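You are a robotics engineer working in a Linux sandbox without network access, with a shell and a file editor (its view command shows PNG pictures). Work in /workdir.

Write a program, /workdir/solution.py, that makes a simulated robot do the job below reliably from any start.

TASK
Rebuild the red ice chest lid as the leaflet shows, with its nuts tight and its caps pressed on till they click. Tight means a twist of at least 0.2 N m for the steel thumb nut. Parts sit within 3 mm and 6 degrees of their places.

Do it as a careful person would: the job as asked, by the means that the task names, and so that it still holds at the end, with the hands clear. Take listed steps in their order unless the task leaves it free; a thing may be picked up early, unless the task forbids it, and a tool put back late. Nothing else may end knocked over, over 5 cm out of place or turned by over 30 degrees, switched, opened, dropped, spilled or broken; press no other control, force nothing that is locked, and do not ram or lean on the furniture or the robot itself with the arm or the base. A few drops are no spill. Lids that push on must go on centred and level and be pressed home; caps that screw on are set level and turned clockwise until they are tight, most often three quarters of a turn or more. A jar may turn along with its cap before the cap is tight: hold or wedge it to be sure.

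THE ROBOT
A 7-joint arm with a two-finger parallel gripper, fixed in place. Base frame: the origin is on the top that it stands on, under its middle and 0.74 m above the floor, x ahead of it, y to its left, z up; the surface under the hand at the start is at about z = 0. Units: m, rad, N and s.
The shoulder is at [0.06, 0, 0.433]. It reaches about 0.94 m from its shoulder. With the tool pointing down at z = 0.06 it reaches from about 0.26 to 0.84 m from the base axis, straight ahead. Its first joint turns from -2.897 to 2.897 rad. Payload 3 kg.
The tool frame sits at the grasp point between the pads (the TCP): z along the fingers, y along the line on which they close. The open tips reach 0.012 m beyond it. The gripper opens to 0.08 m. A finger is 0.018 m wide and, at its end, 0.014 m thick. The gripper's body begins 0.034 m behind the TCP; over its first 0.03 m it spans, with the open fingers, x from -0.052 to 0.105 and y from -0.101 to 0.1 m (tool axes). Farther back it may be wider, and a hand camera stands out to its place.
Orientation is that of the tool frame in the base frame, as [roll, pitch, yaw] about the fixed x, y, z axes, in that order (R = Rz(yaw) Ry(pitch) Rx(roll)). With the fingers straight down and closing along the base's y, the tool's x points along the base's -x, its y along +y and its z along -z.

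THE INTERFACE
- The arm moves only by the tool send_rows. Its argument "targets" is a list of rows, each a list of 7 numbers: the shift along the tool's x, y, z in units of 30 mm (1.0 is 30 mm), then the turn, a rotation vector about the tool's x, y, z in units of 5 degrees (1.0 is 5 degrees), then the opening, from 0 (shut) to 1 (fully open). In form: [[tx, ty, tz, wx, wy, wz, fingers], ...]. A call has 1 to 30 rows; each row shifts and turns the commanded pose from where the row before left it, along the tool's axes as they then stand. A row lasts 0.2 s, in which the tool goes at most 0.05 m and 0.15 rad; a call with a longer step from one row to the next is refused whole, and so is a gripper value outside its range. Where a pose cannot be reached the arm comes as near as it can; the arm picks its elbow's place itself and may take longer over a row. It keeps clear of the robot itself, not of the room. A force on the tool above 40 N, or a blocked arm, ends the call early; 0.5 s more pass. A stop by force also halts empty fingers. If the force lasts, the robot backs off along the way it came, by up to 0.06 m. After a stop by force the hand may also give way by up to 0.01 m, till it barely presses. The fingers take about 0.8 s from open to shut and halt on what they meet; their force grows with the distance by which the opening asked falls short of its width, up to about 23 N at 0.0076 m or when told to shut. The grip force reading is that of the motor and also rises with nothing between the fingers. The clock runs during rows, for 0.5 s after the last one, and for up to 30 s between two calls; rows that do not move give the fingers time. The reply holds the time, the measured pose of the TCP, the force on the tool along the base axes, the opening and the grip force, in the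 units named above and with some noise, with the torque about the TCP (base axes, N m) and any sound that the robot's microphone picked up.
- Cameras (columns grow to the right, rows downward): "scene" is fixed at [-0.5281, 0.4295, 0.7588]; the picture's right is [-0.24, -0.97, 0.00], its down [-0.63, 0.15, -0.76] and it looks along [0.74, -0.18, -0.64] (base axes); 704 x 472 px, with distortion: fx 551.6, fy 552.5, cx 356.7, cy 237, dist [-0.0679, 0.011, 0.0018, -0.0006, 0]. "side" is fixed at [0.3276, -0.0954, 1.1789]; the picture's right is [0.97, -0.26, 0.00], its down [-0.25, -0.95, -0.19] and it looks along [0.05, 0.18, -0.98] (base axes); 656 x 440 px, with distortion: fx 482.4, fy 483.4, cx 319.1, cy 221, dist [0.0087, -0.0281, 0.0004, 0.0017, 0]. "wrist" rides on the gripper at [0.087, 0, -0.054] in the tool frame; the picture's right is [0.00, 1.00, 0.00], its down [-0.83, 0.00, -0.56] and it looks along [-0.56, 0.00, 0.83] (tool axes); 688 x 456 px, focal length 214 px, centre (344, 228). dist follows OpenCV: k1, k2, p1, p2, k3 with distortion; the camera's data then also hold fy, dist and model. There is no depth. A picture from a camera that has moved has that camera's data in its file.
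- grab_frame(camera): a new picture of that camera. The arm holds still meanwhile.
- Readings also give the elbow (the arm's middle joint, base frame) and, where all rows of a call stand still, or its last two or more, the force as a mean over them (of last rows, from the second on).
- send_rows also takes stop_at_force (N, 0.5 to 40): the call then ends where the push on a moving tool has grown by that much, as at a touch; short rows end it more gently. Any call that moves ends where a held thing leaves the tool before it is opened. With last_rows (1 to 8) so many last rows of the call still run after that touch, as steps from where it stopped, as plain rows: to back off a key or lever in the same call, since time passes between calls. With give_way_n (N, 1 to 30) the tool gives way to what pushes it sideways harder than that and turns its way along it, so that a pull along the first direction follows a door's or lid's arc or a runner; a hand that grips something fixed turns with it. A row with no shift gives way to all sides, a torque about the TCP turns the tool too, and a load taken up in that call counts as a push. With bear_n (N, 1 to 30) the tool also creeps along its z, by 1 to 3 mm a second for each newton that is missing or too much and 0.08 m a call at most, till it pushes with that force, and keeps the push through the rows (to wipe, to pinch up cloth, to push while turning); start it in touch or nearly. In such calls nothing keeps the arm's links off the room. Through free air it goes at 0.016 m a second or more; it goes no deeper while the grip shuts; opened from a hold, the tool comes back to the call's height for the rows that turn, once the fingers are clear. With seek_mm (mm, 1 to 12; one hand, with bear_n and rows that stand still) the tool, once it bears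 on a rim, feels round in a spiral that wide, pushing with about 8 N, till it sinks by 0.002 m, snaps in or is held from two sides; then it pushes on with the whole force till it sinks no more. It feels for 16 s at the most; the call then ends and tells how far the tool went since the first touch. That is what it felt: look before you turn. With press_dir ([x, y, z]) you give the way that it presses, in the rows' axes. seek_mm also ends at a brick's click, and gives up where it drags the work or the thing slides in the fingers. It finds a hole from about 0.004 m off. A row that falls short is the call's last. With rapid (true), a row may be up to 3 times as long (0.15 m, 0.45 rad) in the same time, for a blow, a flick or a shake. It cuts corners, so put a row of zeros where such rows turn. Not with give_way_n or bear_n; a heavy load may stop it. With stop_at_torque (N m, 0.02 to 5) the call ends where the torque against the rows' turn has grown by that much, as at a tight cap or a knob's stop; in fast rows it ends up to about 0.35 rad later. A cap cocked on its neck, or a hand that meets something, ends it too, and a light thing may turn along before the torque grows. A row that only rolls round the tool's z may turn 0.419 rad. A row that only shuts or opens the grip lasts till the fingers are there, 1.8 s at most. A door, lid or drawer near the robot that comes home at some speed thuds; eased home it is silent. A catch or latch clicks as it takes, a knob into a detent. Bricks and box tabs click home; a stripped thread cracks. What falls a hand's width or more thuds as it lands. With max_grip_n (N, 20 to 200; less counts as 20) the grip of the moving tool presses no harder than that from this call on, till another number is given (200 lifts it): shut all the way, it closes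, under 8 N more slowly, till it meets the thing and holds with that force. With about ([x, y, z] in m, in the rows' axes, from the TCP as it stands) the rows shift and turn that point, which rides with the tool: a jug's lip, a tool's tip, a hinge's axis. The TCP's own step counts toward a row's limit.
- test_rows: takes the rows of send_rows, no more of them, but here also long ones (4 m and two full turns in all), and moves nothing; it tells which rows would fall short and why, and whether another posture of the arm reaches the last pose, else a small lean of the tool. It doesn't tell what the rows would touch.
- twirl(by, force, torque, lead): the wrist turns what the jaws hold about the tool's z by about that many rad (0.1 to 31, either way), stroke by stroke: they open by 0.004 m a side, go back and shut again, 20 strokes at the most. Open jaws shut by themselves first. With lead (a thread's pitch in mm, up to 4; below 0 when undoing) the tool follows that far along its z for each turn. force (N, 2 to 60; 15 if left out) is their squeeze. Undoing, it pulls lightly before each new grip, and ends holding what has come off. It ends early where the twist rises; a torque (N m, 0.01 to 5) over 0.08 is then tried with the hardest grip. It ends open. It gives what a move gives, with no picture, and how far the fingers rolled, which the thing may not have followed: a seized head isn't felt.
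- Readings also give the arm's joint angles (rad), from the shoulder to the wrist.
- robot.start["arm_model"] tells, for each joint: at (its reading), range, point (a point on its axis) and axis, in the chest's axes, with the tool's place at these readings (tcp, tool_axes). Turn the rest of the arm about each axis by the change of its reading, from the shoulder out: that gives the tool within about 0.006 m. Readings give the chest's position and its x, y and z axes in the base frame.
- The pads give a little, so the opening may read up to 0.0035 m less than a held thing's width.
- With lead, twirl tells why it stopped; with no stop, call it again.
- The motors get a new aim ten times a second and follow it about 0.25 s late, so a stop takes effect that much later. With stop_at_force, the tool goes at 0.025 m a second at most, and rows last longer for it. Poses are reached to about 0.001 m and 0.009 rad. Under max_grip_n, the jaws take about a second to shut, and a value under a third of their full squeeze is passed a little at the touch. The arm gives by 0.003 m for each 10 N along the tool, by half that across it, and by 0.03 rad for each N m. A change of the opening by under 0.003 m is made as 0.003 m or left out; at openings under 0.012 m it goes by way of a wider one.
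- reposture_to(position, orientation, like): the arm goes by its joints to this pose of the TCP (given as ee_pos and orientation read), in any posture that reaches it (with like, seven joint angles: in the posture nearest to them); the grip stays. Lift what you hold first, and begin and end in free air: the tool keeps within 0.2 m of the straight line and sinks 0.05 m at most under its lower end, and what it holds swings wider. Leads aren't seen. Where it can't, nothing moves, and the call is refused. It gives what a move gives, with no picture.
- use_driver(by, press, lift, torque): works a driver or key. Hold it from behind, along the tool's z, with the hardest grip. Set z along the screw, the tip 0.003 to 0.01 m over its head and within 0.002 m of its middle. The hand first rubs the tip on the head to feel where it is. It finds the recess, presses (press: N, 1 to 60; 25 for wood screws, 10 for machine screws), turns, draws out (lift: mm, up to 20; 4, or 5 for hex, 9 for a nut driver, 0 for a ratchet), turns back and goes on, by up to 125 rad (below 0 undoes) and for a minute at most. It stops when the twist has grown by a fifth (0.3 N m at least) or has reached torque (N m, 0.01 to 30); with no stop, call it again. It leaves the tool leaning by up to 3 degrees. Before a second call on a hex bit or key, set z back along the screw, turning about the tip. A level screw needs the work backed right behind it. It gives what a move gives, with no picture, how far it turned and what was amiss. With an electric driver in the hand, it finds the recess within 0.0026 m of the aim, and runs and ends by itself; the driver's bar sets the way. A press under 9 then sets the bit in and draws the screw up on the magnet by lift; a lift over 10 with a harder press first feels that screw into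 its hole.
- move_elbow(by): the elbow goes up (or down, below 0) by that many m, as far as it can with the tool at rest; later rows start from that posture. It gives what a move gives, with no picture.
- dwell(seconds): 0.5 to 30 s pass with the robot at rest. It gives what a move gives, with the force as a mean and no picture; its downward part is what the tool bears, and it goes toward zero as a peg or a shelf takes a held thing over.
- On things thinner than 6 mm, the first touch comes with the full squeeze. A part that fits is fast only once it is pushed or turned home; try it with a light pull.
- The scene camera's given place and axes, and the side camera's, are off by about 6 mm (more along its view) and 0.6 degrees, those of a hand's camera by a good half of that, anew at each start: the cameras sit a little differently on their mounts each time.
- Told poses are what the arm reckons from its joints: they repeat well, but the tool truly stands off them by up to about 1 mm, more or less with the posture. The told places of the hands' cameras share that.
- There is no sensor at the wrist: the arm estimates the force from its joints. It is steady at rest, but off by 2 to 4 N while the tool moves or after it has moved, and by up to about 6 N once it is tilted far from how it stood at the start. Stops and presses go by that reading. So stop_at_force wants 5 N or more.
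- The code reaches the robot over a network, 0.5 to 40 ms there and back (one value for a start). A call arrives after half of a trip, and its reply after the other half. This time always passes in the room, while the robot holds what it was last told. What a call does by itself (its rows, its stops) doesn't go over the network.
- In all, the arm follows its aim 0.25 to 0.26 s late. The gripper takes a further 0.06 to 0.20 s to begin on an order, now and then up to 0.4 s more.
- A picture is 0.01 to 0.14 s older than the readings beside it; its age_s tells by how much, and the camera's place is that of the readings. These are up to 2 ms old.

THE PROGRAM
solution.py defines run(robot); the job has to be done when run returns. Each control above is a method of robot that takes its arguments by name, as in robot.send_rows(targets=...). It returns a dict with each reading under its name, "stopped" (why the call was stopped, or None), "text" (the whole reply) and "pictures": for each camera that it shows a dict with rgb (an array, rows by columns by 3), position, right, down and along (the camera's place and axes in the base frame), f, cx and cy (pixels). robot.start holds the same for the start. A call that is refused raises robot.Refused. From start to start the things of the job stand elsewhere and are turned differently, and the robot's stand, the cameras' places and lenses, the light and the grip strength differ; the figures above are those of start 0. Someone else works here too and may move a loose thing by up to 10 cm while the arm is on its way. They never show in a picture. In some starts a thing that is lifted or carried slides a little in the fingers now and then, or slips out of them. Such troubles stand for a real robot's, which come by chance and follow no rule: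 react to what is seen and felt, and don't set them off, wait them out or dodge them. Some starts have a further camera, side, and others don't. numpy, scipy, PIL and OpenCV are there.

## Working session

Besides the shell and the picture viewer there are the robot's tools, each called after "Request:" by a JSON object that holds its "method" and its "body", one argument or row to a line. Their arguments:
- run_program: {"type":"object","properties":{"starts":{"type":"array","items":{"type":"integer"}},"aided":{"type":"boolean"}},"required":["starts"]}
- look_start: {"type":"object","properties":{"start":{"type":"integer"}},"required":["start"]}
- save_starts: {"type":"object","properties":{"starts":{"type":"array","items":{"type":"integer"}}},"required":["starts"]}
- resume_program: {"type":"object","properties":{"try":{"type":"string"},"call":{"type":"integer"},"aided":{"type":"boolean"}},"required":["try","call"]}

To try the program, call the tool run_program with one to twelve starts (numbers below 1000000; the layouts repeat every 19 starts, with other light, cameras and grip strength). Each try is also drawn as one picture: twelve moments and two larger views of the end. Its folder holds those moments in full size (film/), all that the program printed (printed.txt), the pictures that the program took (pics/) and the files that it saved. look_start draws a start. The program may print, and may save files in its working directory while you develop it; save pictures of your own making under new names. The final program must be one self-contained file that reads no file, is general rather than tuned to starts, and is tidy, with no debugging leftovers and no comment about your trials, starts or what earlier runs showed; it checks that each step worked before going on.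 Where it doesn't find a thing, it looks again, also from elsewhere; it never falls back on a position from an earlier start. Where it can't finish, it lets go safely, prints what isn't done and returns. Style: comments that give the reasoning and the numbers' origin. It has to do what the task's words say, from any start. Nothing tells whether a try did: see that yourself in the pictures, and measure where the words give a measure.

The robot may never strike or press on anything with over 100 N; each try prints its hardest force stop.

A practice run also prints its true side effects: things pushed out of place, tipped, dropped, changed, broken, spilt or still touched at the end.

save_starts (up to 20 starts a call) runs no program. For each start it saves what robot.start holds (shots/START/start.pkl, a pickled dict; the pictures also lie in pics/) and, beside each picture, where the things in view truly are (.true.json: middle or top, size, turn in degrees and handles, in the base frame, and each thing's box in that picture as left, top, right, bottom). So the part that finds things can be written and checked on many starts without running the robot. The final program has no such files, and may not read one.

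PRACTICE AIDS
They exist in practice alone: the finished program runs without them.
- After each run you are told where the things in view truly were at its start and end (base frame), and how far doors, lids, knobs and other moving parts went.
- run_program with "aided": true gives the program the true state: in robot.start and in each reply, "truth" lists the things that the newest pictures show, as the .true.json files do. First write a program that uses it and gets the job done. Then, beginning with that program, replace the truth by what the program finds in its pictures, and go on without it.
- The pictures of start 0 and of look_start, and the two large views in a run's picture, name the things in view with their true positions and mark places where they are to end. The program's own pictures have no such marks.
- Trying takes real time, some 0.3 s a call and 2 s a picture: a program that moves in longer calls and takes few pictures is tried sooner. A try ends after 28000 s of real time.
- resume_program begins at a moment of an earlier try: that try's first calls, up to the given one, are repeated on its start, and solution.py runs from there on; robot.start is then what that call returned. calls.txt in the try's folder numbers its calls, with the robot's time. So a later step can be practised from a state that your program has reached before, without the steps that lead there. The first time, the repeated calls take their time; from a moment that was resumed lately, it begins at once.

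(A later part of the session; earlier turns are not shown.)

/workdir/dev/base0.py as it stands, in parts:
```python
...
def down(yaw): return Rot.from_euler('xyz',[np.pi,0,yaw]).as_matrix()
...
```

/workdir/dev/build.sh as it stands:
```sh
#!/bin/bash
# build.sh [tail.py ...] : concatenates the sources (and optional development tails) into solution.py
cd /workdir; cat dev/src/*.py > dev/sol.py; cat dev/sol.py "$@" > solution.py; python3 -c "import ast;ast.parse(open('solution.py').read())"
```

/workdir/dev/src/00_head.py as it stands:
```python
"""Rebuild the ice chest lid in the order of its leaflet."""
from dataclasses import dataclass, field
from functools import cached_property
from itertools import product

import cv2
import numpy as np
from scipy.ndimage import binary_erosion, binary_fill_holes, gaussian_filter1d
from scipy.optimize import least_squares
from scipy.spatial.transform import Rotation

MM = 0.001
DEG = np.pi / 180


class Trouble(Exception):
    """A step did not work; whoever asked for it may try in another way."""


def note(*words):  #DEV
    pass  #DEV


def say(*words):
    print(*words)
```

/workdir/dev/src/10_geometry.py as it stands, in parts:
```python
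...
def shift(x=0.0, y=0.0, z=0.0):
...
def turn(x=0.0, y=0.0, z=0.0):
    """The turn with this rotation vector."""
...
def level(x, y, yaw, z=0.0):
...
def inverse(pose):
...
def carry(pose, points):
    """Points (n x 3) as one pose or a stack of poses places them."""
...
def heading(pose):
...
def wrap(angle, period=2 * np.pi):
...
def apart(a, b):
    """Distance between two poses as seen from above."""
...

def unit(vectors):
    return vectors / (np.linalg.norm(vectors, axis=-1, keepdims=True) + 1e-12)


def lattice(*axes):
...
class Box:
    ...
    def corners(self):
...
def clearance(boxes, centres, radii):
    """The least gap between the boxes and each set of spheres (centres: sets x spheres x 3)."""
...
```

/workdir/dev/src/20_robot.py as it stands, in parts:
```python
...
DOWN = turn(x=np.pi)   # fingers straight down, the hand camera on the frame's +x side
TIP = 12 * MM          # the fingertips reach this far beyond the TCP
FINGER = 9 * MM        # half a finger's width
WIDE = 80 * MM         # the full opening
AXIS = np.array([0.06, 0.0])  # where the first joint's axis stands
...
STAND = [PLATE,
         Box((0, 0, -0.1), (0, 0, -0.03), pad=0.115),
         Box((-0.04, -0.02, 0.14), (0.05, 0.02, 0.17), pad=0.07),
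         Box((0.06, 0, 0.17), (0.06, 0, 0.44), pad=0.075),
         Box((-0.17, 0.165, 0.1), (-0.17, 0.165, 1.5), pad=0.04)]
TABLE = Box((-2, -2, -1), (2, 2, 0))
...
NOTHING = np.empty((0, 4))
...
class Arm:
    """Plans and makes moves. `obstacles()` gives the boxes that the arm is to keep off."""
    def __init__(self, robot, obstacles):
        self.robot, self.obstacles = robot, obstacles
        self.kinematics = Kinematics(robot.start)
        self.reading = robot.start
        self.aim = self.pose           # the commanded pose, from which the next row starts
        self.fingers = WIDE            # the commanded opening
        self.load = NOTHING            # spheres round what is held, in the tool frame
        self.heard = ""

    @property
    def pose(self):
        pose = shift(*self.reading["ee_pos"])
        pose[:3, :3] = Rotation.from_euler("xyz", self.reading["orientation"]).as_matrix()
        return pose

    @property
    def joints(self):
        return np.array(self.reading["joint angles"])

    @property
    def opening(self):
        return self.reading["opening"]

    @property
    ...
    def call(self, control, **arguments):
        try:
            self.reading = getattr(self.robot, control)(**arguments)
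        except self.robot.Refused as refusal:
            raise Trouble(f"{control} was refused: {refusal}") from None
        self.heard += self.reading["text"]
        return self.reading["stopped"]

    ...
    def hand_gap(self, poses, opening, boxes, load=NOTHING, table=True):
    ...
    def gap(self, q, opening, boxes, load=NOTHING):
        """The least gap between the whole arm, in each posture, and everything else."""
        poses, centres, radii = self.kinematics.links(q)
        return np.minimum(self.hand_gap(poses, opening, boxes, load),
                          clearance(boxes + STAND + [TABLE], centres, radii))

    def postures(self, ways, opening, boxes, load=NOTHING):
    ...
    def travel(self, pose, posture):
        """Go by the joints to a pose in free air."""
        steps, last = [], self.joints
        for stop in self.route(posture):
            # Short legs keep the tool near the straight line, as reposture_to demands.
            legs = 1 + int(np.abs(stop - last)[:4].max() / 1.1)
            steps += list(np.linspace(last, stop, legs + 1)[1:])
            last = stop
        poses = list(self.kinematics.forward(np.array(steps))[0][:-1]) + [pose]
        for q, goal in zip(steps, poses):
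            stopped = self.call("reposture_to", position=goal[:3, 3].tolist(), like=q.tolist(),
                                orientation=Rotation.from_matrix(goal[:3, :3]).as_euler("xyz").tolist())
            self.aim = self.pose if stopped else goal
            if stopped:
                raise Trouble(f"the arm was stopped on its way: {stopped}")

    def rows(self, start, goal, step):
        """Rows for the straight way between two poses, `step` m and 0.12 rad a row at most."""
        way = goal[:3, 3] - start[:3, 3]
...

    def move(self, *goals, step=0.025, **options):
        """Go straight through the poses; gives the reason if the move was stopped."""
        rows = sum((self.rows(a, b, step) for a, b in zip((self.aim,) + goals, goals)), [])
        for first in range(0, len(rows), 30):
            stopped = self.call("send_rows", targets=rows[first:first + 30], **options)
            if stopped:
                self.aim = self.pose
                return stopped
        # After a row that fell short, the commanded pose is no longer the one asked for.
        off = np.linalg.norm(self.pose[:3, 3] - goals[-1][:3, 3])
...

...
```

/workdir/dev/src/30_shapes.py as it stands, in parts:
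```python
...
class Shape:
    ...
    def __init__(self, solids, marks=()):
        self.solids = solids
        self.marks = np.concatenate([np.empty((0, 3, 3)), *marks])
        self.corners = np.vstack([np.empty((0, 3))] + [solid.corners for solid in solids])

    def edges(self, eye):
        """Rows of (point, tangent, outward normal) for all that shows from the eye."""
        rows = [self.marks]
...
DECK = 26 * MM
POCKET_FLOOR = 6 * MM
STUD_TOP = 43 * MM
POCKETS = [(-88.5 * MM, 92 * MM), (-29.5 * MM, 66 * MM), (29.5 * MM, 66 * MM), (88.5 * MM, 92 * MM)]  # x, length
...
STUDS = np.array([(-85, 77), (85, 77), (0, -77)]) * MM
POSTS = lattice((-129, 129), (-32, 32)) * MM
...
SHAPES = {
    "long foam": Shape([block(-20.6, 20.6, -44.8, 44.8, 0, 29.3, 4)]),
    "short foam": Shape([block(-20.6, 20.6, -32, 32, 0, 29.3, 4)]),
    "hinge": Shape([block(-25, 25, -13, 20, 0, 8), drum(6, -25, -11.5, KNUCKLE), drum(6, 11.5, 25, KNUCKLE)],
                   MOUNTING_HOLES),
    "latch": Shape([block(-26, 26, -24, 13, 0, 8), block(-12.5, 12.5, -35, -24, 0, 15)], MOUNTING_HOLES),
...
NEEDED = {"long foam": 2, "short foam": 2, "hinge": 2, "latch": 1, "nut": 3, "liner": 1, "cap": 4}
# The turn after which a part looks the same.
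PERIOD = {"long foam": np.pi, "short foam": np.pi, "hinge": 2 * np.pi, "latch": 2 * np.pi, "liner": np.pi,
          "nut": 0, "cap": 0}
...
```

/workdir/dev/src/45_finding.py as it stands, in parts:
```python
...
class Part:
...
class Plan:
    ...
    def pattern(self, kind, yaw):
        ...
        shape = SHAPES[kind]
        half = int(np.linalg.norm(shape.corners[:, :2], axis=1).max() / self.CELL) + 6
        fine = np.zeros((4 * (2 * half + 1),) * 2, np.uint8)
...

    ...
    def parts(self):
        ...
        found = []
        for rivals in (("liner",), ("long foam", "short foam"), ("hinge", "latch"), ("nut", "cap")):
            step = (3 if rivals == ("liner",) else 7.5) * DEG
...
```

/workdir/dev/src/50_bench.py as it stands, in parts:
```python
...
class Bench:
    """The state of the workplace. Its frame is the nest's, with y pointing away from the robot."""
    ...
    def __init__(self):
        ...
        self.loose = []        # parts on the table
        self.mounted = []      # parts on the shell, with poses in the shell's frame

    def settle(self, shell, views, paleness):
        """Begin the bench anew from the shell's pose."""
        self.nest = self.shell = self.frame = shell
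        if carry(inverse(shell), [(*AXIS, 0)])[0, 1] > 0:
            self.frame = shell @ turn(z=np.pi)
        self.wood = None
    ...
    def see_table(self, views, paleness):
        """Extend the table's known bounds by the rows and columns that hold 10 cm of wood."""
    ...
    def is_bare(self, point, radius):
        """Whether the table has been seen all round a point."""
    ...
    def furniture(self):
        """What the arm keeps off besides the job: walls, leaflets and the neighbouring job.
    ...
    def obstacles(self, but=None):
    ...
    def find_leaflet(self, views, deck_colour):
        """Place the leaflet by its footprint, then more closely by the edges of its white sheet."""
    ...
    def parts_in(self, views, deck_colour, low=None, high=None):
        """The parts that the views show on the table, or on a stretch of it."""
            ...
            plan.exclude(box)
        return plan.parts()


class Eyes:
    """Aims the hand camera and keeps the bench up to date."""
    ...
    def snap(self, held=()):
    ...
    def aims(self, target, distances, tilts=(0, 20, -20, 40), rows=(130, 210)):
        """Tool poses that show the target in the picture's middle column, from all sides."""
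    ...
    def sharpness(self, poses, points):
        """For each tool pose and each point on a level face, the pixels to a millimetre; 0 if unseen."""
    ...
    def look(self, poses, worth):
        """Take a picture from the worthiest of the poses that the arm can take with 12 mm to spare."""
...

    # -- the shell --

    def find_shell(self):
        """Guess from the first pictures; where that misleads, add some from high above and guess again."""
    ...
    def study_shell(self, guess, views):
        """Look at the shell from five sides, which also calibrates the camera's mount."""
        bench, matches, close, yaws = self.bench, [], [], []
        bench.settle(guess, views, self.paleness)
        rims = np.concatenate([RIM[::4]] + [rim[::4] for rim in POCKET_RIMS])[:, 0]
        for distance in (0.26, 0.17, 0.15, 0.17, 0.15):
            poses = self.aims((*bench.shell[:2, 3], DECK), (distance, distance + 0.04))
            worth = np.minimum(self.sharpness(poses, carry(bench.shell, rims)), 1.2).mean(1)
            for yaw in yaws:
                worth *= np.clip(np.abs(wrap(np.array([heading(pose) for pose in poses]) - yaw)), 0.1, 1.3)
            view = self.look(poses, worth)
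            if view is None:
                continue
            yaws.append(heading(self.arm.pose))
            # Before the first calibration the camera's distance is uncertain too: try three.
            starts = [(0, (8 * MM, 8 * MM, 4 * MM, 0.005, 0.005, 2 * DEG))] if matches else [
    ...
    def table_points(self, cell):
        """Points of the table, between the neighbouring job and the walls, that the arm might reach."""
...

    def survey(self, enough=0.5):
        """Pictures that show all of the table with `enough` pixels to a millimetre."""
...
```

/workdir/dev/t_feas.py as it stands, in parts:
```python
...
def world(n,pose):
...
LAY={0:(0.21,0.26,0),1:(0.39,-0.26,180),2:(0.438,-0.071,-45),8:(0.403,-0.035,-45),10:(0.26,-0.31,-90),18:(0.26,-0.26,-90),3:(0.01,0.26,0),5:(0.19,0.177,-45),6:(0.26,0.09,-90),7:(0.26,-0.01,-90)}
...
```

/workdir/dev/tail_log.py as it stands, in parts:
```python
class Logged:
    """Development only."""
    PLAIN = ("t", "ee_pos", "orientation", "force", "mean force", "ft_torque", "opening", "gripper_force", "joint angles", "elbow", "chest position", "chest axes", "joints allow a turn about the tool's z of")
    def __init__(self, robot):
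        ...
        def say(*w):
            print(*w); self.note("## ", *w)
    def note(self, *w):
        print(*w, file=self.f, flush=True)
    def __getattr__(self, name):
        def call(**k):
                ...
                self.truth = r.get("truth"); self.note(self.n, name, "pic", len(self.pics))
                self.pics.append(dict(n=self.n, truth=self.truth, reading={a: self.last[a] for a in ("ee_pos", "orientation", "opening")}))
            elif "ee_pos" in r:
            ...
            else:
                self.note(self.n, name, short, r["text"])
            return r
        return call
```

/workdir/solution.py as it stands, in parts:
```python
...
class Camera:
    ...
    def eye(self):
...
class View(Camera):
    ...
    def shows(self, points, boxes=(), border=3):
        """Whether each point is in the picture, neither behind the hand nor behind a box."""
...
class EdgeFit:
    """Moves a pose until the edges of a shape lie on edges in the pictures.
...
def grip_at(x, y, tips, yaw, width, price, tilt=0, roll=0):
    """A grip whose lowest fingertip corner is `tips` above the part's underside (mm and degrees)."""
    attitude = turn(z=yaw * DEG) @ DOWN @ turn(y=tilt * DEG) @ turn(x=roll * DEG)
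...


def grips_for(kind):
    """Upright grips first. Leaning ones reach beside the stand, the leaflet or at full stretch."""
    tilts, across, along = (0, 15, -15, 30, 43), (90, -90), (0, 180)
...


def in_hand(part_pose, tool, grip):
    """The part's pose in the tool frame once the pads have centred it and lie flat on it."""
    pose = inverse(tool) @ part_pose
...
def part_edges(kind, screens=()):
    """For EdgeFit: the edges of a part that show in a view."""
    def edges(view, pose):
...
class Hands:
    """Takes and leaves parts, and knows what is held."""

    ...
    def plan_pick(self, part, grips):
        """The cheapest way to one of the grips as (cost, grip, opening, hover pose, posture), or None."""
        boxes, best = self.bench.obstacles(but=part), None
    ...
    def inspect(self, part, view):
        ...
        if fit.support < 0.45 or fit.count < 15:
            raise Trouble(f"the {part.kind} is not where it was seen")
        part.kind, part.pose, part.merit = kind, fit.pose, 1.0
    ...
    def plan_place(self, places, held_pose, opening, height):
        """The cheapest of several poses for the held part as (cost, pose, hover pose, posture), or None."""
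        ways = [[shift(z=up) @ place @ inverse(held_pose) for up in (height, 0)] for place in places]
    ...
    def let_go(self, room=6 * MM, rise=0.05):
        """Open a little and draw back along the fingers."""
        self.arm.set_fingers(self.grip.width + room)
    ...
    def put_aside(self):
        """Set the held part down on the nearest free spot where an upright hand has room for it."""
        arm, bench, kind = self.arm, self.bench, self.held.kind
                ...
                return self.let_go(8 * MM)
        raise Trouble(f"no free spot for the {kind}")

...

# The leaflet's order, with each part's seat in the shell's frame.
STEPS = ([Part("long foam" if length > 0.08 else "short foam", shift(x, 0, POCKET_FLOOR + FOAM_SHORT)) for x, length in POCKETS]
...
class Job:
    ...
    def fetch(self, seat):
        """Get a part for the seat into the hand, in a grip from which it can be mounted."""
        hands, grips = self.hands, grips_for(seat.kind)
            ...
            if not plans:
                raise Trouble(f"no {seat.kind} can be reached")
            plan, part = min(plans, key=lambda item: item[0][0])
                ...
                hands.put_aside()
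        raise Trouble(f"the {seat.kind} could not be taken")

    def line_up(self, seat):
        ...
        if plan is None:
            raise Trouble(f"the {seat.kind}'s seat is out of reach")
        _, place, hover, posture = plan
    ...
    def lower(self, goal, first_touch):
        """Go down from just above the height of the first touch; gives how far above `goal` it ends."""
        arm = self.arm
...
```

View /tmp/m.png

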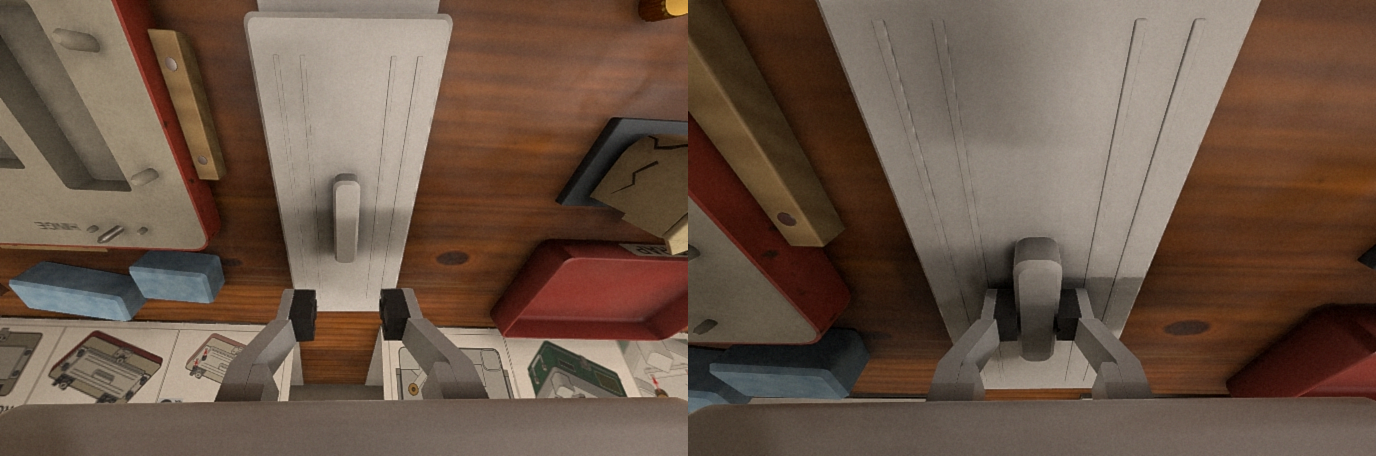

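```bash
cd /workdir && grep -n "wfs" runs/006_start7/solution.py | cut -c1-300; python3 - <<'EOF'
import re
def sub(path, old, new, count=1):
    s=open(path).read(); assert old in s, (path, old); open(path,'w').write(s.replace(old,new,count))
R='dev/src/20_robot.py'
sub(R,'''        self.heard = ""
''','''        self.refused = np.empty((0, 7))   # postures that the robot would not go to
''')
sub(R,'''        self.heard += self.reading["text"]
''','')
sub(R,'''    @property
    def force(self):
        return np.array(self.reading.get("mean force", self.reading["force"]))
''','''    @property
    def force(self):
        return np.array(self.reading.get("mean force", self.reading["force"]))

    def heard(self, sound):
        return sound in self.reading["text"]
''')
sub(R,'''        return np.minimum(self.hand_gap(poses, opening, boxes, load),
                          clearance(boxes + STAND + [TABLE], centres, radii))
''','''        gap = np.minimum(self.hand_gap(poses, opening, boxes, load), clearance(boxes + STAND + [TABLE], centres, radii))
        return np.where((np.abs(q[:, None] - self.refused).max(-1) < 0.15).any(1), -1, gap)
''')
sub(R,'''            stopped = self.call("reposture_to", position=goal[:3, 3].tolist(), like=q.tolist(),
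                                orientation=Rotation.from_matrix(goal[:3, :3]).as_euler("xyz").tolist())
''','''            try:
                stopped = self.call("reposture_to", position=goal[:3, 3].tolist(), like=q.tolist(),
                                    orientation=Rotation.from_matrix(goal[:3, :3]).as_euler("xyz").tolist())
            except Trouble:
                if np.abs(q - self.joints).max() > 0.2:
                    self.refused = np.vstack([self.refused, q])
                raise
''')
s=open(R).read(); i=s.index('    def move(self')
s=s[:i]+'''    def send(self, rows, goal, **options):
        """Send rows that lead to `goal`; gives the reason if they did not get there."""
        stopped = self.call("send_rows", targets=rows, **options)
        if self.heard("row's line"):   # after a touch, the commanded pose is as far along as the tool got
            way = unit(goal[:3, 3] - self.aim[:3, 3])
            self.aim = shift(*way * (way @ (self.pose[:3, 3] - self.aim[:3, 3]))) @ self.aim
        elif stopped or self.heard("out of reach"):
            self.aim = self.pose
            return stopped or ("out of reach" if differ(self.pose, goal) > 2 * MM else None)
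        else:
            self.aim = goal
        return stopped

    def move(self, *goals, step=0.025, **options):
        """Go straight through the poses; gives the reason if the move was stopped."""
        rows = sum((self.rows(a, b, step) for a, b in zip((self.aim,) + goals, goals)), [])
        if len(rows) > 30:
            return self.move(*goals, step=1.5 * step, **options)
        return self.send(rows, goals[-1], **options)

    def rolling(self, angle, sink=0.0, step=0.4):
        """Rows that roll the tool about its z; those that do nothing else may turn 0.419 rad each."""
        count = 1 + int(abs(angle) / step)
        return [[0, 0, float(sink / count / 0.03), 0, 0, float(angle / count / (5 * DEG)), self.fingers / WIDE]] * count

    def roll(self, angle, sink=0.0, **options):
        return self.send(self.rolling(angle, sink), self.aim @ level(0, 0, angle, sink), **options)

    def can_roll(self, angle):
        return "every row is in reach" in self.robot.test_rows(targets=self.rolling(angle))["text"]

    def set_fingers(self, opening):
        self.fingers = float(np.clip(opening, 0, WIDE))
        self.send([[0, 0, 0, 0, 0, 0, self.fingers / WIDE]], self.aim)


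'''
open(R,'w').write(s)
sub('dev/src/10_geometry.py','''def unit(vectors):''','''def differ(a, b):
    """How far two poses differ; a turn counts by the way that it makes 0.1 m from its axis."""
    change = inverse(a) @ b
    return np.linalg.norm(change[:3, 3]) + 0.1 * Rotation.from_matrix(change[:3, :3]).magnitude()


def unit(vectors):''')
sub('dev/src/30_shapes.py','POCKET_FLOOR = 6 * MM','POCKET_FLOOR = 8 * MM')
EOF
python3 - <<'EOF'
def sub(path, old, new, count=1):
    s=open(path).read(); assert old in s, (path, old); open(path,'w').write(s.replace(old,new,count))
B='/workdir/dev/src/50_bench.py'
s=open(B).read()
# common ring of views
sub(B,'''    # -- the shell --
''','''    def look_anew(self, target, points, distance, before):
        """A picture of the points round a target, from another side than the views `before`."""
        poses = self.aims(target, (distance, distance + 0.04))
        worth = np.minimum(self.sharpness(poses, points), 1.2).mean(1)
        for view in before:
            turned = wrap(np.array([heading(pose) for pose in poses]) - heading(self.tool_of(view)))
            worth *= np.clip(np.abs(turned), 0.1, 1.3)
        return self.look(poses, worth)

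    def tool_of(self, view):
        return view.told @ inverse(self.lens.pose)

    # -- the shell --
''')
sub(B,'''        bench, matches, close, yaws = self.bench, [], [], []
''','''        bench, matches, close, taken = self.bench, [], [], []
''')
sub(B,'''            poses = self.aims((*bench.shell[:2, 3], DECK), (distance, distance + 0.04))
            worth = np.minimum(self.sharpness(poses, carry(bench.shell, rims)), 1.2).mean(1)
            for yaw in yaws:
                worth *= np.clip(np.abs(wrap(np.array([heading(pose) for pose in poses]) - yaw)), 0.1, 1.3)
            view = self.look(poses, worth)
            if view is None:
                continue
            yaws.append(heading(self.arm.pose))
''','''            view = self.look_anew((*bench.shell[:2, 3], DECK), carry(bench.shell, rims), distance, taken)
            if view is None:
                continue
            taken.append(view)
''')
s=open(B).read(); i=s.index('    def survey(self')
s=s[:i]+'''    def cover(self, views, enough=0.5):
        """Add pictures until they show all of the table with `enough` pixels to a millimetre."""
        points = self.table_points(0.04)
        poses = np.concatenate([self.aims(target, (0.3,), (0, -20, 30), (170,))[k % 2::2]
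                                for k, target in enumerate(self.table_points(0.12))])
        poses = poses[self.arm.hand_gap(poses, self.arm.opening, self.bench.obstacles()) > 0.02]
        covers, wanted = self.sharpness(poses, points) > enough, np.ones(len(points), bool)
        while len(views) < 24:
            for view in views:
                wanted &= self.sharpness(self.tool_of(view)[None], points)[0] < 0.95 * enough
            worth = (covers & wanted).sum(1).astype(float)
            view = self.look(poses, worth * (worth >= 2))
            if view is None:
                break
            views.append(view)
            self.bench.see_table([view], self.paleness)

    def survey(self, views):
        """List all loose parts. Once the leaflet is placed, more of the table is known to be open."""
        self.cover(views)
        if self.bench.leaflet is None:
            self.bench.find_leaflet(views, self.deck_colour)
            self.cover(views)
        self.bench.loose = self.bench.parts_in(views, self.deck_colour)
        note("survey", len(views), [(p.kind, p.pose[:2, 3].round(3).tolist(), round(float(p.merit), 2)) for p in self.bench.loose])

    def search(self, place, radius=0.13):
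        """List anew the parts round a place; by default as far as someone may have moved one."""
        bench, views = self.bench, []
        points = self.table_points(0.02)
        points = points[np.linalg.norm(points[:, :2] - place[:2], axis=1) < radius]
        for distance in (0.22, 0.22, 0.18):
            views += filter(None, [self.look_anew((*place[:2], 0), points, distance, views)])
        middle = carry(inverse(bench.frame), [place])[0, :2]
        found = bench.parts_in(views, self.deck_colour, middle - radius - 0.16, middle + radius + 0.16)

        def near(part):
            return np.linalg.norm(part.pose[:2, 3] - place[:2]) < radius

        bench.loose = [part for part in bench.loose if not near(part)] + [part for part in found if near(part)]
        note("search", place, len(views), [(p.kind, p.pose[:2, 3].round(3).tolist(), round(float(p.merit), 2)) for p in found if near(p)])


'''
open(B,'w').write(s)
EOF
cat > /workdir/dev/src/60_hands.py <<'EOF'
# ---------------------------------------------------------------------------
# Picking parts up and setting them down.
# ---------------------------------------------------------------------------

@dataclass(eq=False)
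class Grip:
    pose: np.ndarray    # the tool in the part's frame
    axis: np.ndarray    # the normal of the gripped faces, in the part's frame
    width: float
    span: float         # the width that the open fingers have to straddle
    price: float        # 0 for the best; under 1 for upright ones
    style: tuple        # the same for grips that differ only by a turn about a round part


def grip_at(x, y, tips, yaw, width, price, tilt=0, roll=0):
    """A grip whose lowest fingertip corner is `tips` above the part's underside (mm and degrees)."""
    attitude = turn(z=yaw * DEG) @ DOWN @ turn(y=tilt * DEG) @ turn(x=roll * DEG)
    span = (width + 30 * abs(np.sin(roll * DEG))) * MM
    lowest = carry(attitude, lattice((-FINGER, FINGER), (-span / 2 - 0.02, span / 2 + 0.02), (TIP,)))[:, 2].min()
    price += (1 + abs(tilt) / 40 + abs(roll) / 12) * bool(tilt or roll)
    return Grip(shift(x * MM, y * MM, tips * MM - lowest) @ attitude, turn(z=yaw * DEG)[:3, 1], width * MM, span, price,
                (tips, tilt, roll))


def grips_for(kind):
    """Upright grips first. Leaning ones reach beside the stand, the leaflet or at full stretch."""
    tilts, across, along = (0, 15, -15, 30, 43), (90, -90), (0, 180)
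    if "foam" in kind:
        # 12 mm of the block between the pads, which is as much as will stand proud of the deck.
        reach = 20 if kind == "long foam" else 10
        grips = [grip_at(0, y, 17, yaw, 41, abs(y) / 60, tilt)
                 for y, yaw, tilt in product((0, -reach, reach), across, tilts)]
        grips += [grip_at(0, y, 2, yaw, 41, abs(y) / 60, tilt, roll)
                  for y, yaw, tilt, roll in product((0, -reach, reach), across, (0, 25), (-15, 15, -25, 25))]
        if kind == "short foam":
            grips += [grip_at(0, 0, 17, yaw, 64, 0.3, tilt) for yaw, tilt in product(along, tilts)]
        return grips
    if kind in ("hinge", "latch"):
        # By the ends of the row of holes, so that a push on the stud cannot tip the plate.
        length, side = (50, 1) if kind == "hinge" else (52, -1)
        grips = [grip_at(0, side * y, 1.5, yaw, length, y / 12, tilt) for y, yaw, tilt in product((1, 9), across, tilts)]
        crosswise = ((0, 3.5, 33), (-18, 9, 44), (18, 9, 44)) if kind == "hinge" else ((0, -11, 48),)
        return grips + [grip_at(x, y, 1.5, yaw, width, 1.5, tilt)
                        for (x, y, width), yaw, tilt in product(crosswise, along, tilts)]
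    if kind == "liner":
        return [grip_at(x, 0, 16.5, yaw, 17.4, abs(x) / 30, tilt) for x, yaw, tilt in product((0, -15, 15), along, tilts)]
    # At 9 mm the fingertips stay above the latch's hook beside a nut, and the liner's back beside a cap.
    return [grip_at(0, 0, 9, yaw, 24 if kind == "nut" else 17.5, 0, tilt) for yaw, tilt in product(range(0, 360, 15), tilts)]


def in_hand(part_pose, tool, grip):
    """The part's pose in the tool frame once the pads have centred it and lie flat on it."""
    pose = inverse(tool) @ part_pose
    middle, axis = carry(pose, [grip.pose[:3, 3]])[0], pose[:3, :3] @ grip.axis
    swing = np.cross(axis, (0, np.sign(axis[1]), 0))
    swing = unit(swing) * np.arcsin(np.linalg.norm(swing))
    return shift(middle[0], 0, middle[2]) @ turn(*swing) @ shift(*-middle) @ pose


def part_edges(kind, screens=()):
    """For EdgeFit: the edges of a part that show in a view."""
    def edges(view, pose):
        rows = SHAPES[kind].edges(carry(inverse(pose), [view.eye])[0])
        return rows[view.shows(carry(pose, rows[:, 0]), screens)]
    return edges


def fit_part(views, kind, pose, doubt, screens=()):
    """Fit a part that lies flat within `doubt` of a pose."""
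    swing = min(10 * DEG, doubt / SHAPES[kind].radius) if PERIOD[kind] else 0
    return EdgeFit(views, part_edges(kind, STAND + list(screens)), pose, (doubt, doubt, 0, 0, 0, swing))


class Hands:
    """Takes and leaves parts, and knows what is held."""

    HOVER = 0.075   # this far back from a grip, the part is in the middle of the hand's picture
    TOUCH = 6       # N; the force reading wanders by up to 4 N while the arm moves

    def __init__(self, arm, bench, eyes):
        self.arm, self.bench, self.eyes = arm, bench, eyes
        self.held = None     # a Part whose pose is in the tool frame
        self.grip = None

    def hold(self, part):
        self.held, self.arm.load = part, NOTHING
        if part is not None:
            box = part.box()
            axes = [np.linspace(-half, half, 2 + int(half / 0.008)) for half in box.half - 3 * MM]
            centres = carry(box.frame, lattice(*axes))
            self.arm.load = np.c_[centres, np.full(len(centres), 4 * MM)]

    def feels(self, kind, grip):
        """Whether the shut fingers have the part: hard ones stop them, foam pushes back with 2 N."""
        if "foam" in kind:
            return self.arm.reading["gripper_force"] > 0.8 and self.arm.opening < grip.width + 2 * MM
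        return abs(self.arm.opening + 1 * MM - grip.width) < 4 * MM

    def carefully(self, stopped):
        if stopped or not self.feels(self.held.kind, self.grip):
            raise Trouble(f"a move with the {self.held.kind} went wrong: {stopped or 'it left the fingers'}")

    # -- picking --

    def plan_pick(self, part, grips):
        """The cheapest way to one of the grips as (cost, grip, opening, hover pose, posture), or None."""
        boxes, best = self.bench.obstacles(but=part), None
        for level_of_price in sorted({int(grip.price) for grip in grips}):
            for room, penalty in ((14 * MM, 0), (6 * MM, 0.5)):
                for span in {grip.span for grip in grips if int(grip.price) == level_of_price}:
                    some = [grip for grip in grips if int(grip.price) == level_of_price and grip.span == span]
                    opening = min(WIDE, span + room)
                    ways = [[part.pose @ grip.pose @ shift(z=-back) for back in (self.HOVER, 0.03, 0)] for grip in some]
                    postures, costs = self.arm.postures(ways, opening, boxes)
                    gaps = self.arm.hand_gap(np.array(ways)[:, -1], opening, boxes, table=False)
                    costs += penalty + np.array([grip.price for grip in some]) + 100 * np.maximum(0, 0.008 - gaps)
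                    k = costs.argmin()
                    if np.isfinite(costs[k]) and (best is None or costs[k] < best[0]):
                        best = (costs[k], some[k], opening, ways[k][0], postures[k])
                if best:
                    return best
        return None

    def inspect(self, part, view):
        """Measure a part in a close view, and try the kinds that it may have been taken for."""
        rivals = next(group for group in RIVALS if part.kind in group)
        ways = (0, np.pi) if PERIOD[part.kind] > np.pi else (0,)
        middle = part.box().frame
        fits = {(kind, way): fit_part([view], kind, middle @ turn(z=way) @ inverse(SHAPES[kind].box(np.eye(4)).frame)
                                      @ shift(z=SHAPES[kind].height / 2 - SHAPES[part.kind].height / 2), 6 * MM)
                for kind, way in product(rivals, ways)}
        (kind, _), fit = max(fits.items(), key=lambda item: item[1].support)
        note("inspect", part.kind, {k: (round(f.support, 2), f.count) for k, f in fits.items()}, (fit.pose[:3, 3] - part.pose[:3, 3]) / MM)
        if fit.support < 0.45 or fit.count < 15:
            self.bench.discard(part)
            raise Missing(f"the {part.kind} is not where it was seen", part.pose)
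        part.kind, part.pose, part.merit = kind, fit.pose, 1.0

    def pick(self, part, plan):
        """Look once more from above the part, take it and lift it. Gives whether it was as planned."""
        arm, (_, grip, opening, hover, posture) = self.arm, plan
        arm.set_fingers(opening)
        arm.travel(hover, posture)
        kind, pose = part.kind, part.pose
        self.inspect(part, self.eyes.snap())
        goal = part.pose @ grip.pose
        if (part.kind != kind or differ(part.pose, pose) > 0.04
                or arm.hand_gap(goal[None], opening, self.bench.obstacles(but=part))[0] < -1.5 * MM):
            return False
        stopped = arm.move(goal @ shift(z=-0.025)) or arm.move(goal, stop_at_force=self.TOUCH)
        if stopped and np.linalg.norm(arm.pose[:3, 3] - goal[:3, 3]) > 2 * MM:
            raise Missing(f"the fingers met something on the way down to the {kind}", part.pose)
        # Hard parts get the full grip; foam is only pinched, so that it keeps its shape.
        arm.set_fingers(grip.width - 5 * MM if "foam" in kind else 0)
        if not self.feels(kind, grip):
            width = arm.opening
            arm.set_fingers(opening)
            raise Missing(f"the fingers closed to {width / MM:.0f} mm on the {kind}", part.pose)
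        self.bench.loose.remove(part)
        self.grip = grip
        self.hold(Part(kind, in_hand(part.pose, arm.pose, grip)))
        self.eyes.snap() #DEV
        self.carefully(arm.move(shift(z=4 * MM) @ arm.aim, shift(z=4 * MM) @ arm.aim @ shift(z=-0.05)))
        return True

    # -- setting down --

    def plan_place(self, places, held_pose, opening, height):
        """The cheapest of several poses for the held part as (cost, pose, hover pose, posture), or None."""
        ways = [[shift(z=up) @ place @ inverse(held_pose) for up in (height, 0)] for place in places]
        postures, costs = self.arm.postures(ways, opening, self.bench.obstacles())
        k = costs.argmin()
        return (costs[k], places[k], ways[k][0], postures[k]) if np.isfinite(costs[k]) else None

    def let_go(self, room=6 * MM, rise=0.05):
        """Open a little and draw back along the fingers."""
        self.arm.set_fingers(self.grip.width + room)
        self.hold(None)
        self.arm.move(self.arm.aim @ shift(z=-rise))

    def put_aside(self):
        """Set the held part down on the nearest free spot where an upright hand has room for it."""
        arm, bench, kind = self.arm, self.bench, self.held.kind
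        radius = SHAPES[kind].radius
        spots = self.eyes.table_points(0.03) * (1, 1, 0)
        room = np.min([box.distance(spots + (0, 0, 0.01)) for box in bench.obstacles()], 0)
        cramped = np.min([box.distance(spots + (0, 0, 0.08)) for box in bench.furniture() + STAND], 0)
        reach = np.linalg.norm(spots[:, :2] - AXIS, axis=1)
        price = (np.linalg.norm(spots[:, :2] - arm.pose[:2, 3], axis=1) + 10 * np.maximum(0, radius + 0.03 - room)
                 + 10 * np.maximum(0, 0.125 - cramped) + 10 * np.maximum(0, np.abs(reach - 0.48) - 0.18))
        upright = [grip for grip in grips_for(kind) if grip.price < 1]
        for k in [k for k in np.argsort(price) if room[k] > radius + 0.008 and bench.is_bare(spots[k], radius)][:12]:
            places = [level(*spots[k, :2], yaw) for yaw in np.arange(0, 360, 30) * DEG]
            plan = self.plan_place(places, self.held.pose, self.grip.width + 8 * MM, 0.05)
            if plan and self.plan_pick(Part(kind, plan[1]), upright):
                _, place, hover, posture = plan
                arm.travel(hover, posture)
                arm.move(shift(z=-1 * MM) @ place @ inverse(self.held.pose), stop_at_force=self.TOUCH)
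                self.carefully(None)
                bench.loose.append(Part(kind, place, 1.0))
                return self.let_go(8 * MM)
        raise Trouble(f"no free spot for the {kind}")


EOF
cat > /workdir/dev/src/70_job.py <<'EOF'
# ---------------------------------------------------------------------------
# The leaflet's steps.
# ---------------------------------------------------------------------------

PLATE_TOP = DECK + 8 * MM    # of a hinge leaf or the latch catch on the deck
FLANGE_TOP = DECK + 4 * MM   # of the liner's ends
PITCH = 1 * MM               # of the studs' thread
THREAD = 5.7 * MM            # a nut that rests on its stud has this far to go

# The leaflet's order, with each part's seat in the shell's frame.
STEPS = ([Part("long foam" if length > 0.08 else "short foam", shift(x, 0, POCKET_FLOOR)) for x, length in POCKETS]
         + [Part(kind, shift(*stud, DECK)) for kind, stud in zip(("hinge", "hinge", "latch"), STUDS)]
         + [Part("nut", shift(*stud, PLATE_TOP)) for stud in STUDS]
         + [Part("liner", shift(z=DECK))]
         + [Part("cap", shift(*post, FLANGE_TOP)) for post in POSTS])
# Foam and caps are let go this far above their seats, and then pressed home with the fingertips.
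SHORT_OF_SEAT = {"long foam": 3.5 * MM, "short foam": 3.5 * MM, "cap": 3 * MM}


class Job:
    def __init__(self, robot):
        self.bench = Bench()
        self.arm = Arm(robot, self.bench.obstacles)
        self.eyes = Eyes(self.arm, self.bench)
        self.hands = Hands(self.arm, self.bench, self.eyes)

    def look_round(self):
        self.eyes.find_shell()
        self.eyes.survey(self.eyes.views)

    # -- planning --

    def places(self, seat):
        """The poses in which a part may be let go at its seat."""
        pose = self.bench.shell @ seat.pose @ shift(z=SHORT_OF_SEAT.get(seat.kind, 0))
        return [pose @ turn(z=yaw) for yaw in np.arange(0, 2 * np.pi - 0.01, PERIOD[seat.kind] or 15 * DEG)]

    def plan_mount(self, seat, held_pose, grip):
        return self.hands.plan_place(self.places(seat), held_pose, grip.width + 5 * MM, 0.05)

    def fitting(self, seat, grips):
        """Those grips from which the seat can be reached. Only an upright hand can turn a nut."""
        known = {}
        for grip in grips:
            key = grip if PERIOD[seat.kind] else grip.style
            if key not in known:
                known[key] = (seat.kind != "nut" or grip.price < 1) and self.plan_mount(seat, inverse(grip.pose), grip)
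        return [grip for grip in grips if known[grip if PERIOD[seat.kind] else grip.style]]

    def candidates(self, kind):
        """The likeliest parts of a kind; failing those, unchecked ones that may have been taken amiss."""
        bench, rivals = self.bench, next(group for group in RIVALS if kind in group)
        parts = sorted([part for part in bench.loose if part.kind == kind], key=lambda part: -part.merit)
        parts = parts[:NEEDED[kind] - sum(part.kind == kind for part in bench.mounted)]
        return parts or [part for part in bench.loose if part.kind in rivals and part.merit < 1]

    # -- fetching --

    def fetch(self, seat):
        """Get a part for the seat into the hand, in a grip from which it can be mounted."""
        hands, fitting = self.hands, self.fitting(seat, grips_for(seat.kind))
        for _ in range(8):
            parts = self.candidates(seat.kind)
            if not parts:
                raise Missing(f"no {seat.kind} is known")
            plans = [(plan, part) for part in parts if part.kind == seat.kind and (plan := hands.plan_pick(part, fitting))]
            plans = plans or [(plan, part) for part in parts if (plan := hands.plan_pick(part, grips_for(part.kind)))]
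            if not plans:
                raise Trouble(f"no {seat.kind} can be reached")
            plan, part = min(plans, key=lambda item: item[0][0])
            if part.kind != seat.kind:
                self.arm.travel(*plan[3:])
                hands.inspect(part, self.eyes.snap())
            elif hands.pick(part, plan):
                if plan[1] in fitting:
                    return
                hands.put_aside()
        raise Trouble(f"the {seat.kind} could not be taken")

    # -- mounting --

    def follow_shell(self, view):
        """The shell has a millimetre of play, so it is measured anew in each close view."""
        bench = self.bench
        fit = EdgeFit([view], bench.shell_edges, bench.shell, (1.5 * MM, 1.5 * MM, 0.5 * MM, 0, 0, 0.7 * DEG), bright=True)
        note("shell", round(fit.support, 2), fit.count, fit.change * fit.spread / MM, fit.doubt / MM)
        if fit.support > 0.7 and fit.count > 20:
            bench.shell = shift(z=-fit.pose[2, 3]) @ fit.pose

    def line_up(self, seat):
        """Bring the held part over its seat. Gives the tool's pose in which it is to be let go."""
        arm, bench, hands = self.arm, self.bench, self.hands
        plan = self.plan_mount(seat, hands.held.pose, hands.grip)
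        if plan is None:
            raise Trouble(f"the {seat.kind}'s seat is out of reach")
        _, place, hover, posture = plan
        place = inverse(bench.shell) @ place
        arm.travel(hover, posture)
        hands.carefully(None)
        self.follow_shell(self.eyes.snap([carry(hands.held.pose, solid.corners) for solid in SHAPES[seat.kind].solids]))
        return bench.shell @ place @ inverse(hands.held.pose)

    def lower(self, goal, first_touch, beyond=1.5 * MM):
        """Go down from just above the height of the first touch; gives how far above `goal` it ends."""
        arm = self.arm
        self.hands.carefully(arm.move(shift(z=first_touch + 4 * MM) @ goal, step=0.015))
        arm.move(shift(z=-beyond) @ goal, step=0.003, stop_at_force=Hands.TOUCH)
        self.hands.carefully(None)
        note("down", (arm.pose[:3, 3] - goal[:3, 3]) / MM, Rotation.from_matrix((inverse(goal) @ arm.pose)[:3, :3]).as_rotvec() / DEG)
        return arm.pose[2, 3] - goal[2, 3]

    def feel_home(self, goal, force):
        """Feel round in a spiral until the part sinks; gives how far above `goal` it ends."""
        arm = self.arm
        arm.call("send_rows", targets=[[0] * 6 + [arm.fingers / WIDE]] * 5, bear_n=force, seek_mm=3,
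                 press_dir=(-arm.pose[2, :3]).tolist())
        arm.aim = arm.pose
        self.hands.carefully(None)
        note("felt", (arm.pose[:3, 3] - goal[:3, 3]) / MM)
        return arm.pose[2, 3] - goal[2, 3]

    def press(self, top, force, beyond, opening=0.0):
        """Press on a point with the fingertips; gives how far above it they end."""
        arm = self.arm
        lowest = np.array([-FINGER * np.clip(arm.aim[2, 0] / 0.1, -1, 1), 0, TIP])
        goal = shift(*(top - carry(arm.aim, [lowest])[0])) @ arm.aim
        arm.set_fingers(opening)
        arm.move(shift(z=8 * MM) @ goal)
        arm.move(shift(z=-beyond) @ goal, step=0.002, stop_at_force=force)
        note("pressed", (arm.pose[:3, 3] - goal[:3, 3]) / MM)
        return arm.pose[2, 3] - goal[2, 3]

    def turning_room(self, goal, opening):
        """How far the hand can roll back and forth round a nut, 290 degrees in all at most."""
        arm, step, ends = self.arm, 10 * DEG, []
        for way in (-1, 1):
            angles = way * step * np.arange(1, 31)
            poses = np.array([goal @ turn(z=angle) for angle in angles])
            count = np.argmin(np.append(arm.hand_gap(poses, opening, self.bench.obstacles()) > 0, False))
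            low, high = 0, count + 1   # the robot knows best where its joints and its body stop it
            while high - low > 1:
                middle = count if high > count else (low + high) // 2
                low, high = (middle, high) if arm.can_roll(way * (middle + 0.5) * step) else (low, middle)
            ends.append(way * low * step)
        excess = max(0, ends[1] - ends[0] - 290 * DEG)
        return ends[0] + excess / 2, ends[1] - excess / 2

    def screw_down(self, goal):
        """Turn the nut stroke by stroke until the twist at the wrist shows that it is tight."""
        arm, hands = self.arm, self.hands
        opening, start = hands.grip.width + 8 * MM, arm.aim
        hands.hold(None)
        arm.set_fingers(opening)
        back, forth = self.turning_room(goal, opening)
        note("room", back / DEG, forth / DEG)
        if forth - back < 25 * DEG:
            raise Trouble("the hand has no room to turn the nut")
        angle, turns = 0.0, 0.0

        def roll_to(target, sink=0.0, **options):
            nonlocal angle
            stopped = arm.roll(target - angle, sink, **options)
            if stopped:   # rows turn one way only, so the angle lies between the two ends
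                low = min(angle, target) - 0.3
                target = low + (heading(inverse(start) @ arm.aim) - low) % (2 * np.pi)
            angle = target
            return stopped

        for least in (THREAD / PITCH + 1, THREAD / PITCH + 2.5, THREAD / PITCH + 4):
            for _ in range(100):
                arm.set_fingers(opening)
                roll_to(back, arm.aim[2, 3] - goal[2, 3] - max(THREAD - turns * PITCH, 1 * MM))
                arm.set_fingers(0)
                if abs(arm.opening - hands.grip.width) > 4 * MM:
                    raise Missing("the nut came off its stud", goal)
                before = angle
                stopped = roll_to(forth, stop_at_torque=0.3)
                turns += (angle - before) / (2 * np.pi)
                if turns > least or (stopped and turns > least - 1.7):
                    break
            arm.set_fingers(opening)
            roll_to((back + forth) / 2)
            arm.call("twirl", by=0.4, force=25, torque=0.21, lead=PITCH / MM)
            arm.aim, arm.fingers = arm.pose, arm.opening
            angle += wrap(heading(inverse(start) @ arm.aim) - angle)
            note("turns", turns)
            if arm.heard("rose to the torque"):
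                return
        say("a nut did not show its twist")

    def install(self, seat):
        arm, hands = self.arm, self.hands
        goal = self.line_up(seat)
        top = carry(self.bench.shell @ seat.pose, [(0, 0, SHAPES[seat.kind].height)])[0]
        if "foam" in seat.kind:
            self.lower(goal, 14.5 * MM, 0)
            hands.let_go(4 * MM, 0.02)
            self.press(top, Hands.TOUCH, 2 * MM, 0.02)
        elif seat.kind == "nut":
            if self.lower(goal, 9 * MM) > THREAD + 1.5 * MM:
                self.feel_home(goal, 8)
            self.screw_down(goal)
        elif seat.kind == "cap":
            if self.lower(goal, 6 * MM, 0) > 2 * MM:
                self.feel_home(goal, 8)
            hands.let_go(5 * MM, 0.02)
            self.press(top, 25, 10 * MM)
        else:
            if self.lower(goal, 17 * MM) > 1.5 * MM and self.feel_home(goal, 10) > 8 * MM:
                raise Trouble(f"the {seat.kind} did not go onto its pins")
            hands.let_go(rise=0.02)
        arm.move(shift(z=0.02) @ arm.aim, shift(z=0.02) @ arm.aim @ shift(z=-0.035))
        self.bench.mounted.append(seat)
        view = self.eyes.snap()
        self.follow_shell(view)
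        pose = self.bench.shell @ seat.pose
        fit = fit_part([view], seat.kind, pose, 3 * MM)
        note("verify", seat.kind, round(fit.support, 2), fit.count, (inverse(pose) @ fit.pose)[:2, 3] / MM, heading(inverse(pose) @ fit.pose) / DEG)

    def recover(self, trouble):
        """Get the hand free and empty, and look for whatever has gone astray."""
        arm, hands, lost = self.arm, self.hands, getattr(trouble, "place", None)
        if hands.held and not hands.feels(hands.held.kind, hands.grip):
            lost = arm.pose @ hands.held.pose
            hands.hold(None)
        if arm.pose[2, 3] < 0.1:
            arm.move(arm.aim @ shift(z=-0.05))
        if hands.held:
            hands.put_aside()
        elif lost is not None:
            arm.set_fingers(WIDE)
            self.eyes.search(lost[:3, 3])
        elif isinstance(trouble, Missing):
            arm.set_fingers(WIDE)
            self.eyes.survey([])

    def mount(self, seat):
        trouble = None
        for _ in range(8):
            try:
                if trouble:
                    self.recover(trouble)
                self.fetch(seat)
                return self.install(seat)
            except Trouble as caught:
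                trouble = caught
                say(f"{trouble}; trying again")
        raise trouble


EOF
cd /workdir && python3 - <<'EOF'
def sub(path, old, new, count=1):
    s=open(path).read(); assert old in s, (path, old); open(path,'w').write(s.replace(old,new,count))
sub('dev/src/00_head.py','''def note(''','''class Missing(Trouble):
    """A part is not at the place (a pose) where it was thought to be, or its place is not known."""

    def __init__(self, message, place=None):
        super().__init__(message)
        self.place = place


def note(''')
sub('dev/src/30_shapes.py','''for solid in solids])

    def edges''','''for solid in solids])
        self.radius, self.height = np.linalg.norm(self.corners[:, :2], axis=1).max(), self.corners[:, 2].max()

    def edges''')
sub('dev/src/30_shapes.py','''# The turn after which''','''# Kinds that may be taken for each other from afar, the large ones first.
RIVALS = (("liner",), ("long foam", "short foam"), ("hinge", "latch"), ("nut", "cap"))
# The turn after which''')
sub('dev/src/45_finding.py','''(("liner",), ("long foam", "short foam"), ("hinge", "latch"), ("nut", "cap")):''','RIVALS:')
sub('dev/src/45_finding.py','''np.linalg.norm(shape.corners[:, :2], axis=1).max()''','shape.radius')
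sub('dev/src/50_bench.py','''        self.mounted = []      # parts on the shell, with poses in the shell's frame
''','''        self.mounted = []      # parts on the shell, with poses in the shell's frame
        self.phantoms = []     # what looked like a part from afar, but not from close by

    def discard(self, part):
        self.loose.remove(part)
        self.phantoms.append(part)
''')
sub('dev/src/50_bench.py','''        return plan.parts()
''','''        parts = plan.parts()
        for part, phantom in product(parts, self.phantoms):
            if apart(part.pose, phantom.pose) < 8 * MM:
                part.merit /= 2
        return parts
''')
EOF
cat > dev/tail_run.py <<'EOF'
def run(robot):
    import pickle, time, traceback
    robot = Logged(robot); job = Job(robot); robot.job = job
    def dump(name):
        pickle.dump(dict(pics=robot.pics, mount=job.eyes.mount, shell=job.bench.shell, deck=job.eyes.deck_colour, lens=job.eyes.lens.pose), open(name, "wb"))
    try:
        job.look_round()
        for seat in STEPS:
            note("=====", seat.kind, round(time.process_time()))
            job.mount(seat)
            for t in robot.truth or []:
                c = carry(inverse(job.bench.shell @ seat.pose), [t["centre"]])[0]
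                if np.linalg.norm(c) < 0.03 and seat.kind.split()[0] in t["name"]: note("TRUTH", t["name"], c / MM, t["yaw"], t["tilt"], t["foot_top_z"])
        say("ALL DONE")
    except Trouble as e:
        say("GAVE UP", e)
    finally:
        dump("state.pkl")
EOF
python3 - <<'EOF'
p='/workdir/dev/tail_log.py'; s=open(p).read()
s=s.replace('''            return r
        return call''','''            job = self.__dict__.get("job")
            if job and job.hands.held and r.get("truth") and "ee_pos" in r:
                held = job.hands.held; pose = job.arm.pose if False else None
                T = shift(*r["ee_pos"]); T[:3, :3] = Rotation.from_euler("xyz", r["orientation"]).as_matrix()
                c = (T @ held.box().frame)[:3, 3]
                ts = [t for t in r["truth"] if held.kind.split()[0] in t["name"]]
                if ts:
                    t = min(ts, key=lambda t: np.linalg.norm(t["centre"] - c))
                    self.note("   inhand", (T[:3, :3].T @ (t["centre"] - c) / MM).round(1), "yaw", round(wrap(t["yaw"] * DEG - heading(T @ held.pose), np.pi) / DEG, 1), "tilt", t["tilt"])
            return r
        return call''').replace("; pose = job.arm.pose if False else None","")
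s=s.replace('''reading={a: self.last[a] for a in ("ee_pos", "orientation", "opening")}))''','''reading={a: self.last[a] for a in ("ee_pos", "orientation", "opening")}, held=(lambda h: h and (h.kind, h.pose))(self.__dict__.get("job") and self.job.hands.held), shell=self.__dict__.get("job") and self.job.bench.shell))''')
s=s.replace('self.note(self.n, name, short, r["text"])','self.note(self.n, name, *short.values(), r["text"][:200])')
open(p,'w').write(s)
EOF
bash dev/build.sh dev/tail_log.py dev/tail_run.py && python3 -m pyflakes solution.py 2>&1 | head; cd dev && python3 -c "
from t_feas import *
for n in (0,18):
  job=world(n,LAY[n])
  for seat in STEPS:
    t=time.time(); f=job.fitting(seat,grips_for(seat.kind)); print(n,seat.kind,len(f),round(min([g.price for g in f],default=-1),2),round(time.time()-t,2)); job.bench.mounted.append(seat)
"
```

```text
50:        print((x,y,z,yaw,tilt),np.round(R[:,2],2),test([(far,ori((yaw+180)/2,0)),(far,R),(P-R[:,2]*0.1,R),(P,R)]).replace('would fall short','wfs'))
python3.13: No module named pyflakes
0 long foam 22 0.33 0.76
0 short foam 38 0.0 1.18
0 short foam 40 0.0 1.56
0 long foam 30 0.0 1.47
0 hinge 47 0.08 1.5
0 hinge 48 0.08 1.04
0 latch 5 1.5 0.25
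0 nut 24 0.0 0.31
0 nut 24 0.0 0.31
0 nut 24 0.0 0.09
0 liner 30 0.0 1.24
0 cap 72 1.38 0.23
0 cap 120 0.0 0.56
0 cap 120 0.0 1.68
0 cap 120 0.0 1.65
18 long foam 28 0.0 1.46
18 short foam 40 0.0 1.91
18 short foam 40 0.0 1.41
18 long foam 30 0.0 0.93
18 hinge 48 0.08 1.23
18 hinge 48 0.08 0.98
18 latch 28 0.08 0.73
18 nut 24 0.0 0.24
18 nut 24 0.0 0.25
18 nut 24 0.0 0.29
18 liner 30 0.0 1.62
18 cap 120 0.0 0.75
18 cap 120 0.0 1.39
18 cap 120 0.0 1.39
18 cap 120 0.0 1.36
```

```bash
cd /workdir && python3 - <<'EOF'
def sub(path, old, new, count=1):
    s=open(path).read(); assert old in s, (path, old); open(path,'w').write(s.replace(old,new,count))
R='dev/src/20_robot.py'
sub(R,'''    def rolling(self, angle, sink=0.0, step=0.4):
        """Rows that roll the tool about its z; those that do nothing else may turn 0.419 rad each."""
        count = 1 + int(abs(angle) / step)
        return [[0, 0, float(sink / count / 0.03), 0, 0, float(angle / count / (5 * DEG)), self.fingers / WIDE]] * count

    def roll(self, angle, sink=0.0, **options):
        return self.send(self.rolling(angle, sink), self.aim @ level(0, 0, angle, sink), **options)
''','''    def rolling(self, angle):
        """Rows that roll the tool about its z; those that do nothing else may turn 0.419 rad each."""
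        count = 1 + int(abs(angle) / 0.4)
        return [[0, 0, 0, 0, 0, float(angle / count / (5 * DEG)), self.fingers / WIDE]] * count

    def roll(self, angle, sink=0.0, **options):
        """Go `sink` along the fingers, then roll."""
        down = self.rows(self.aim, self.aim @ shift(z=sink), 0.01) if sink else []
        return self.send(down + self.rolling(angle), self.aim @ level(0, 0, angle, sink), **options)
''')
EOF
bash dev/build.sh dev/tail_log.py dev/tail_run.py
```

```text
(no output)
```

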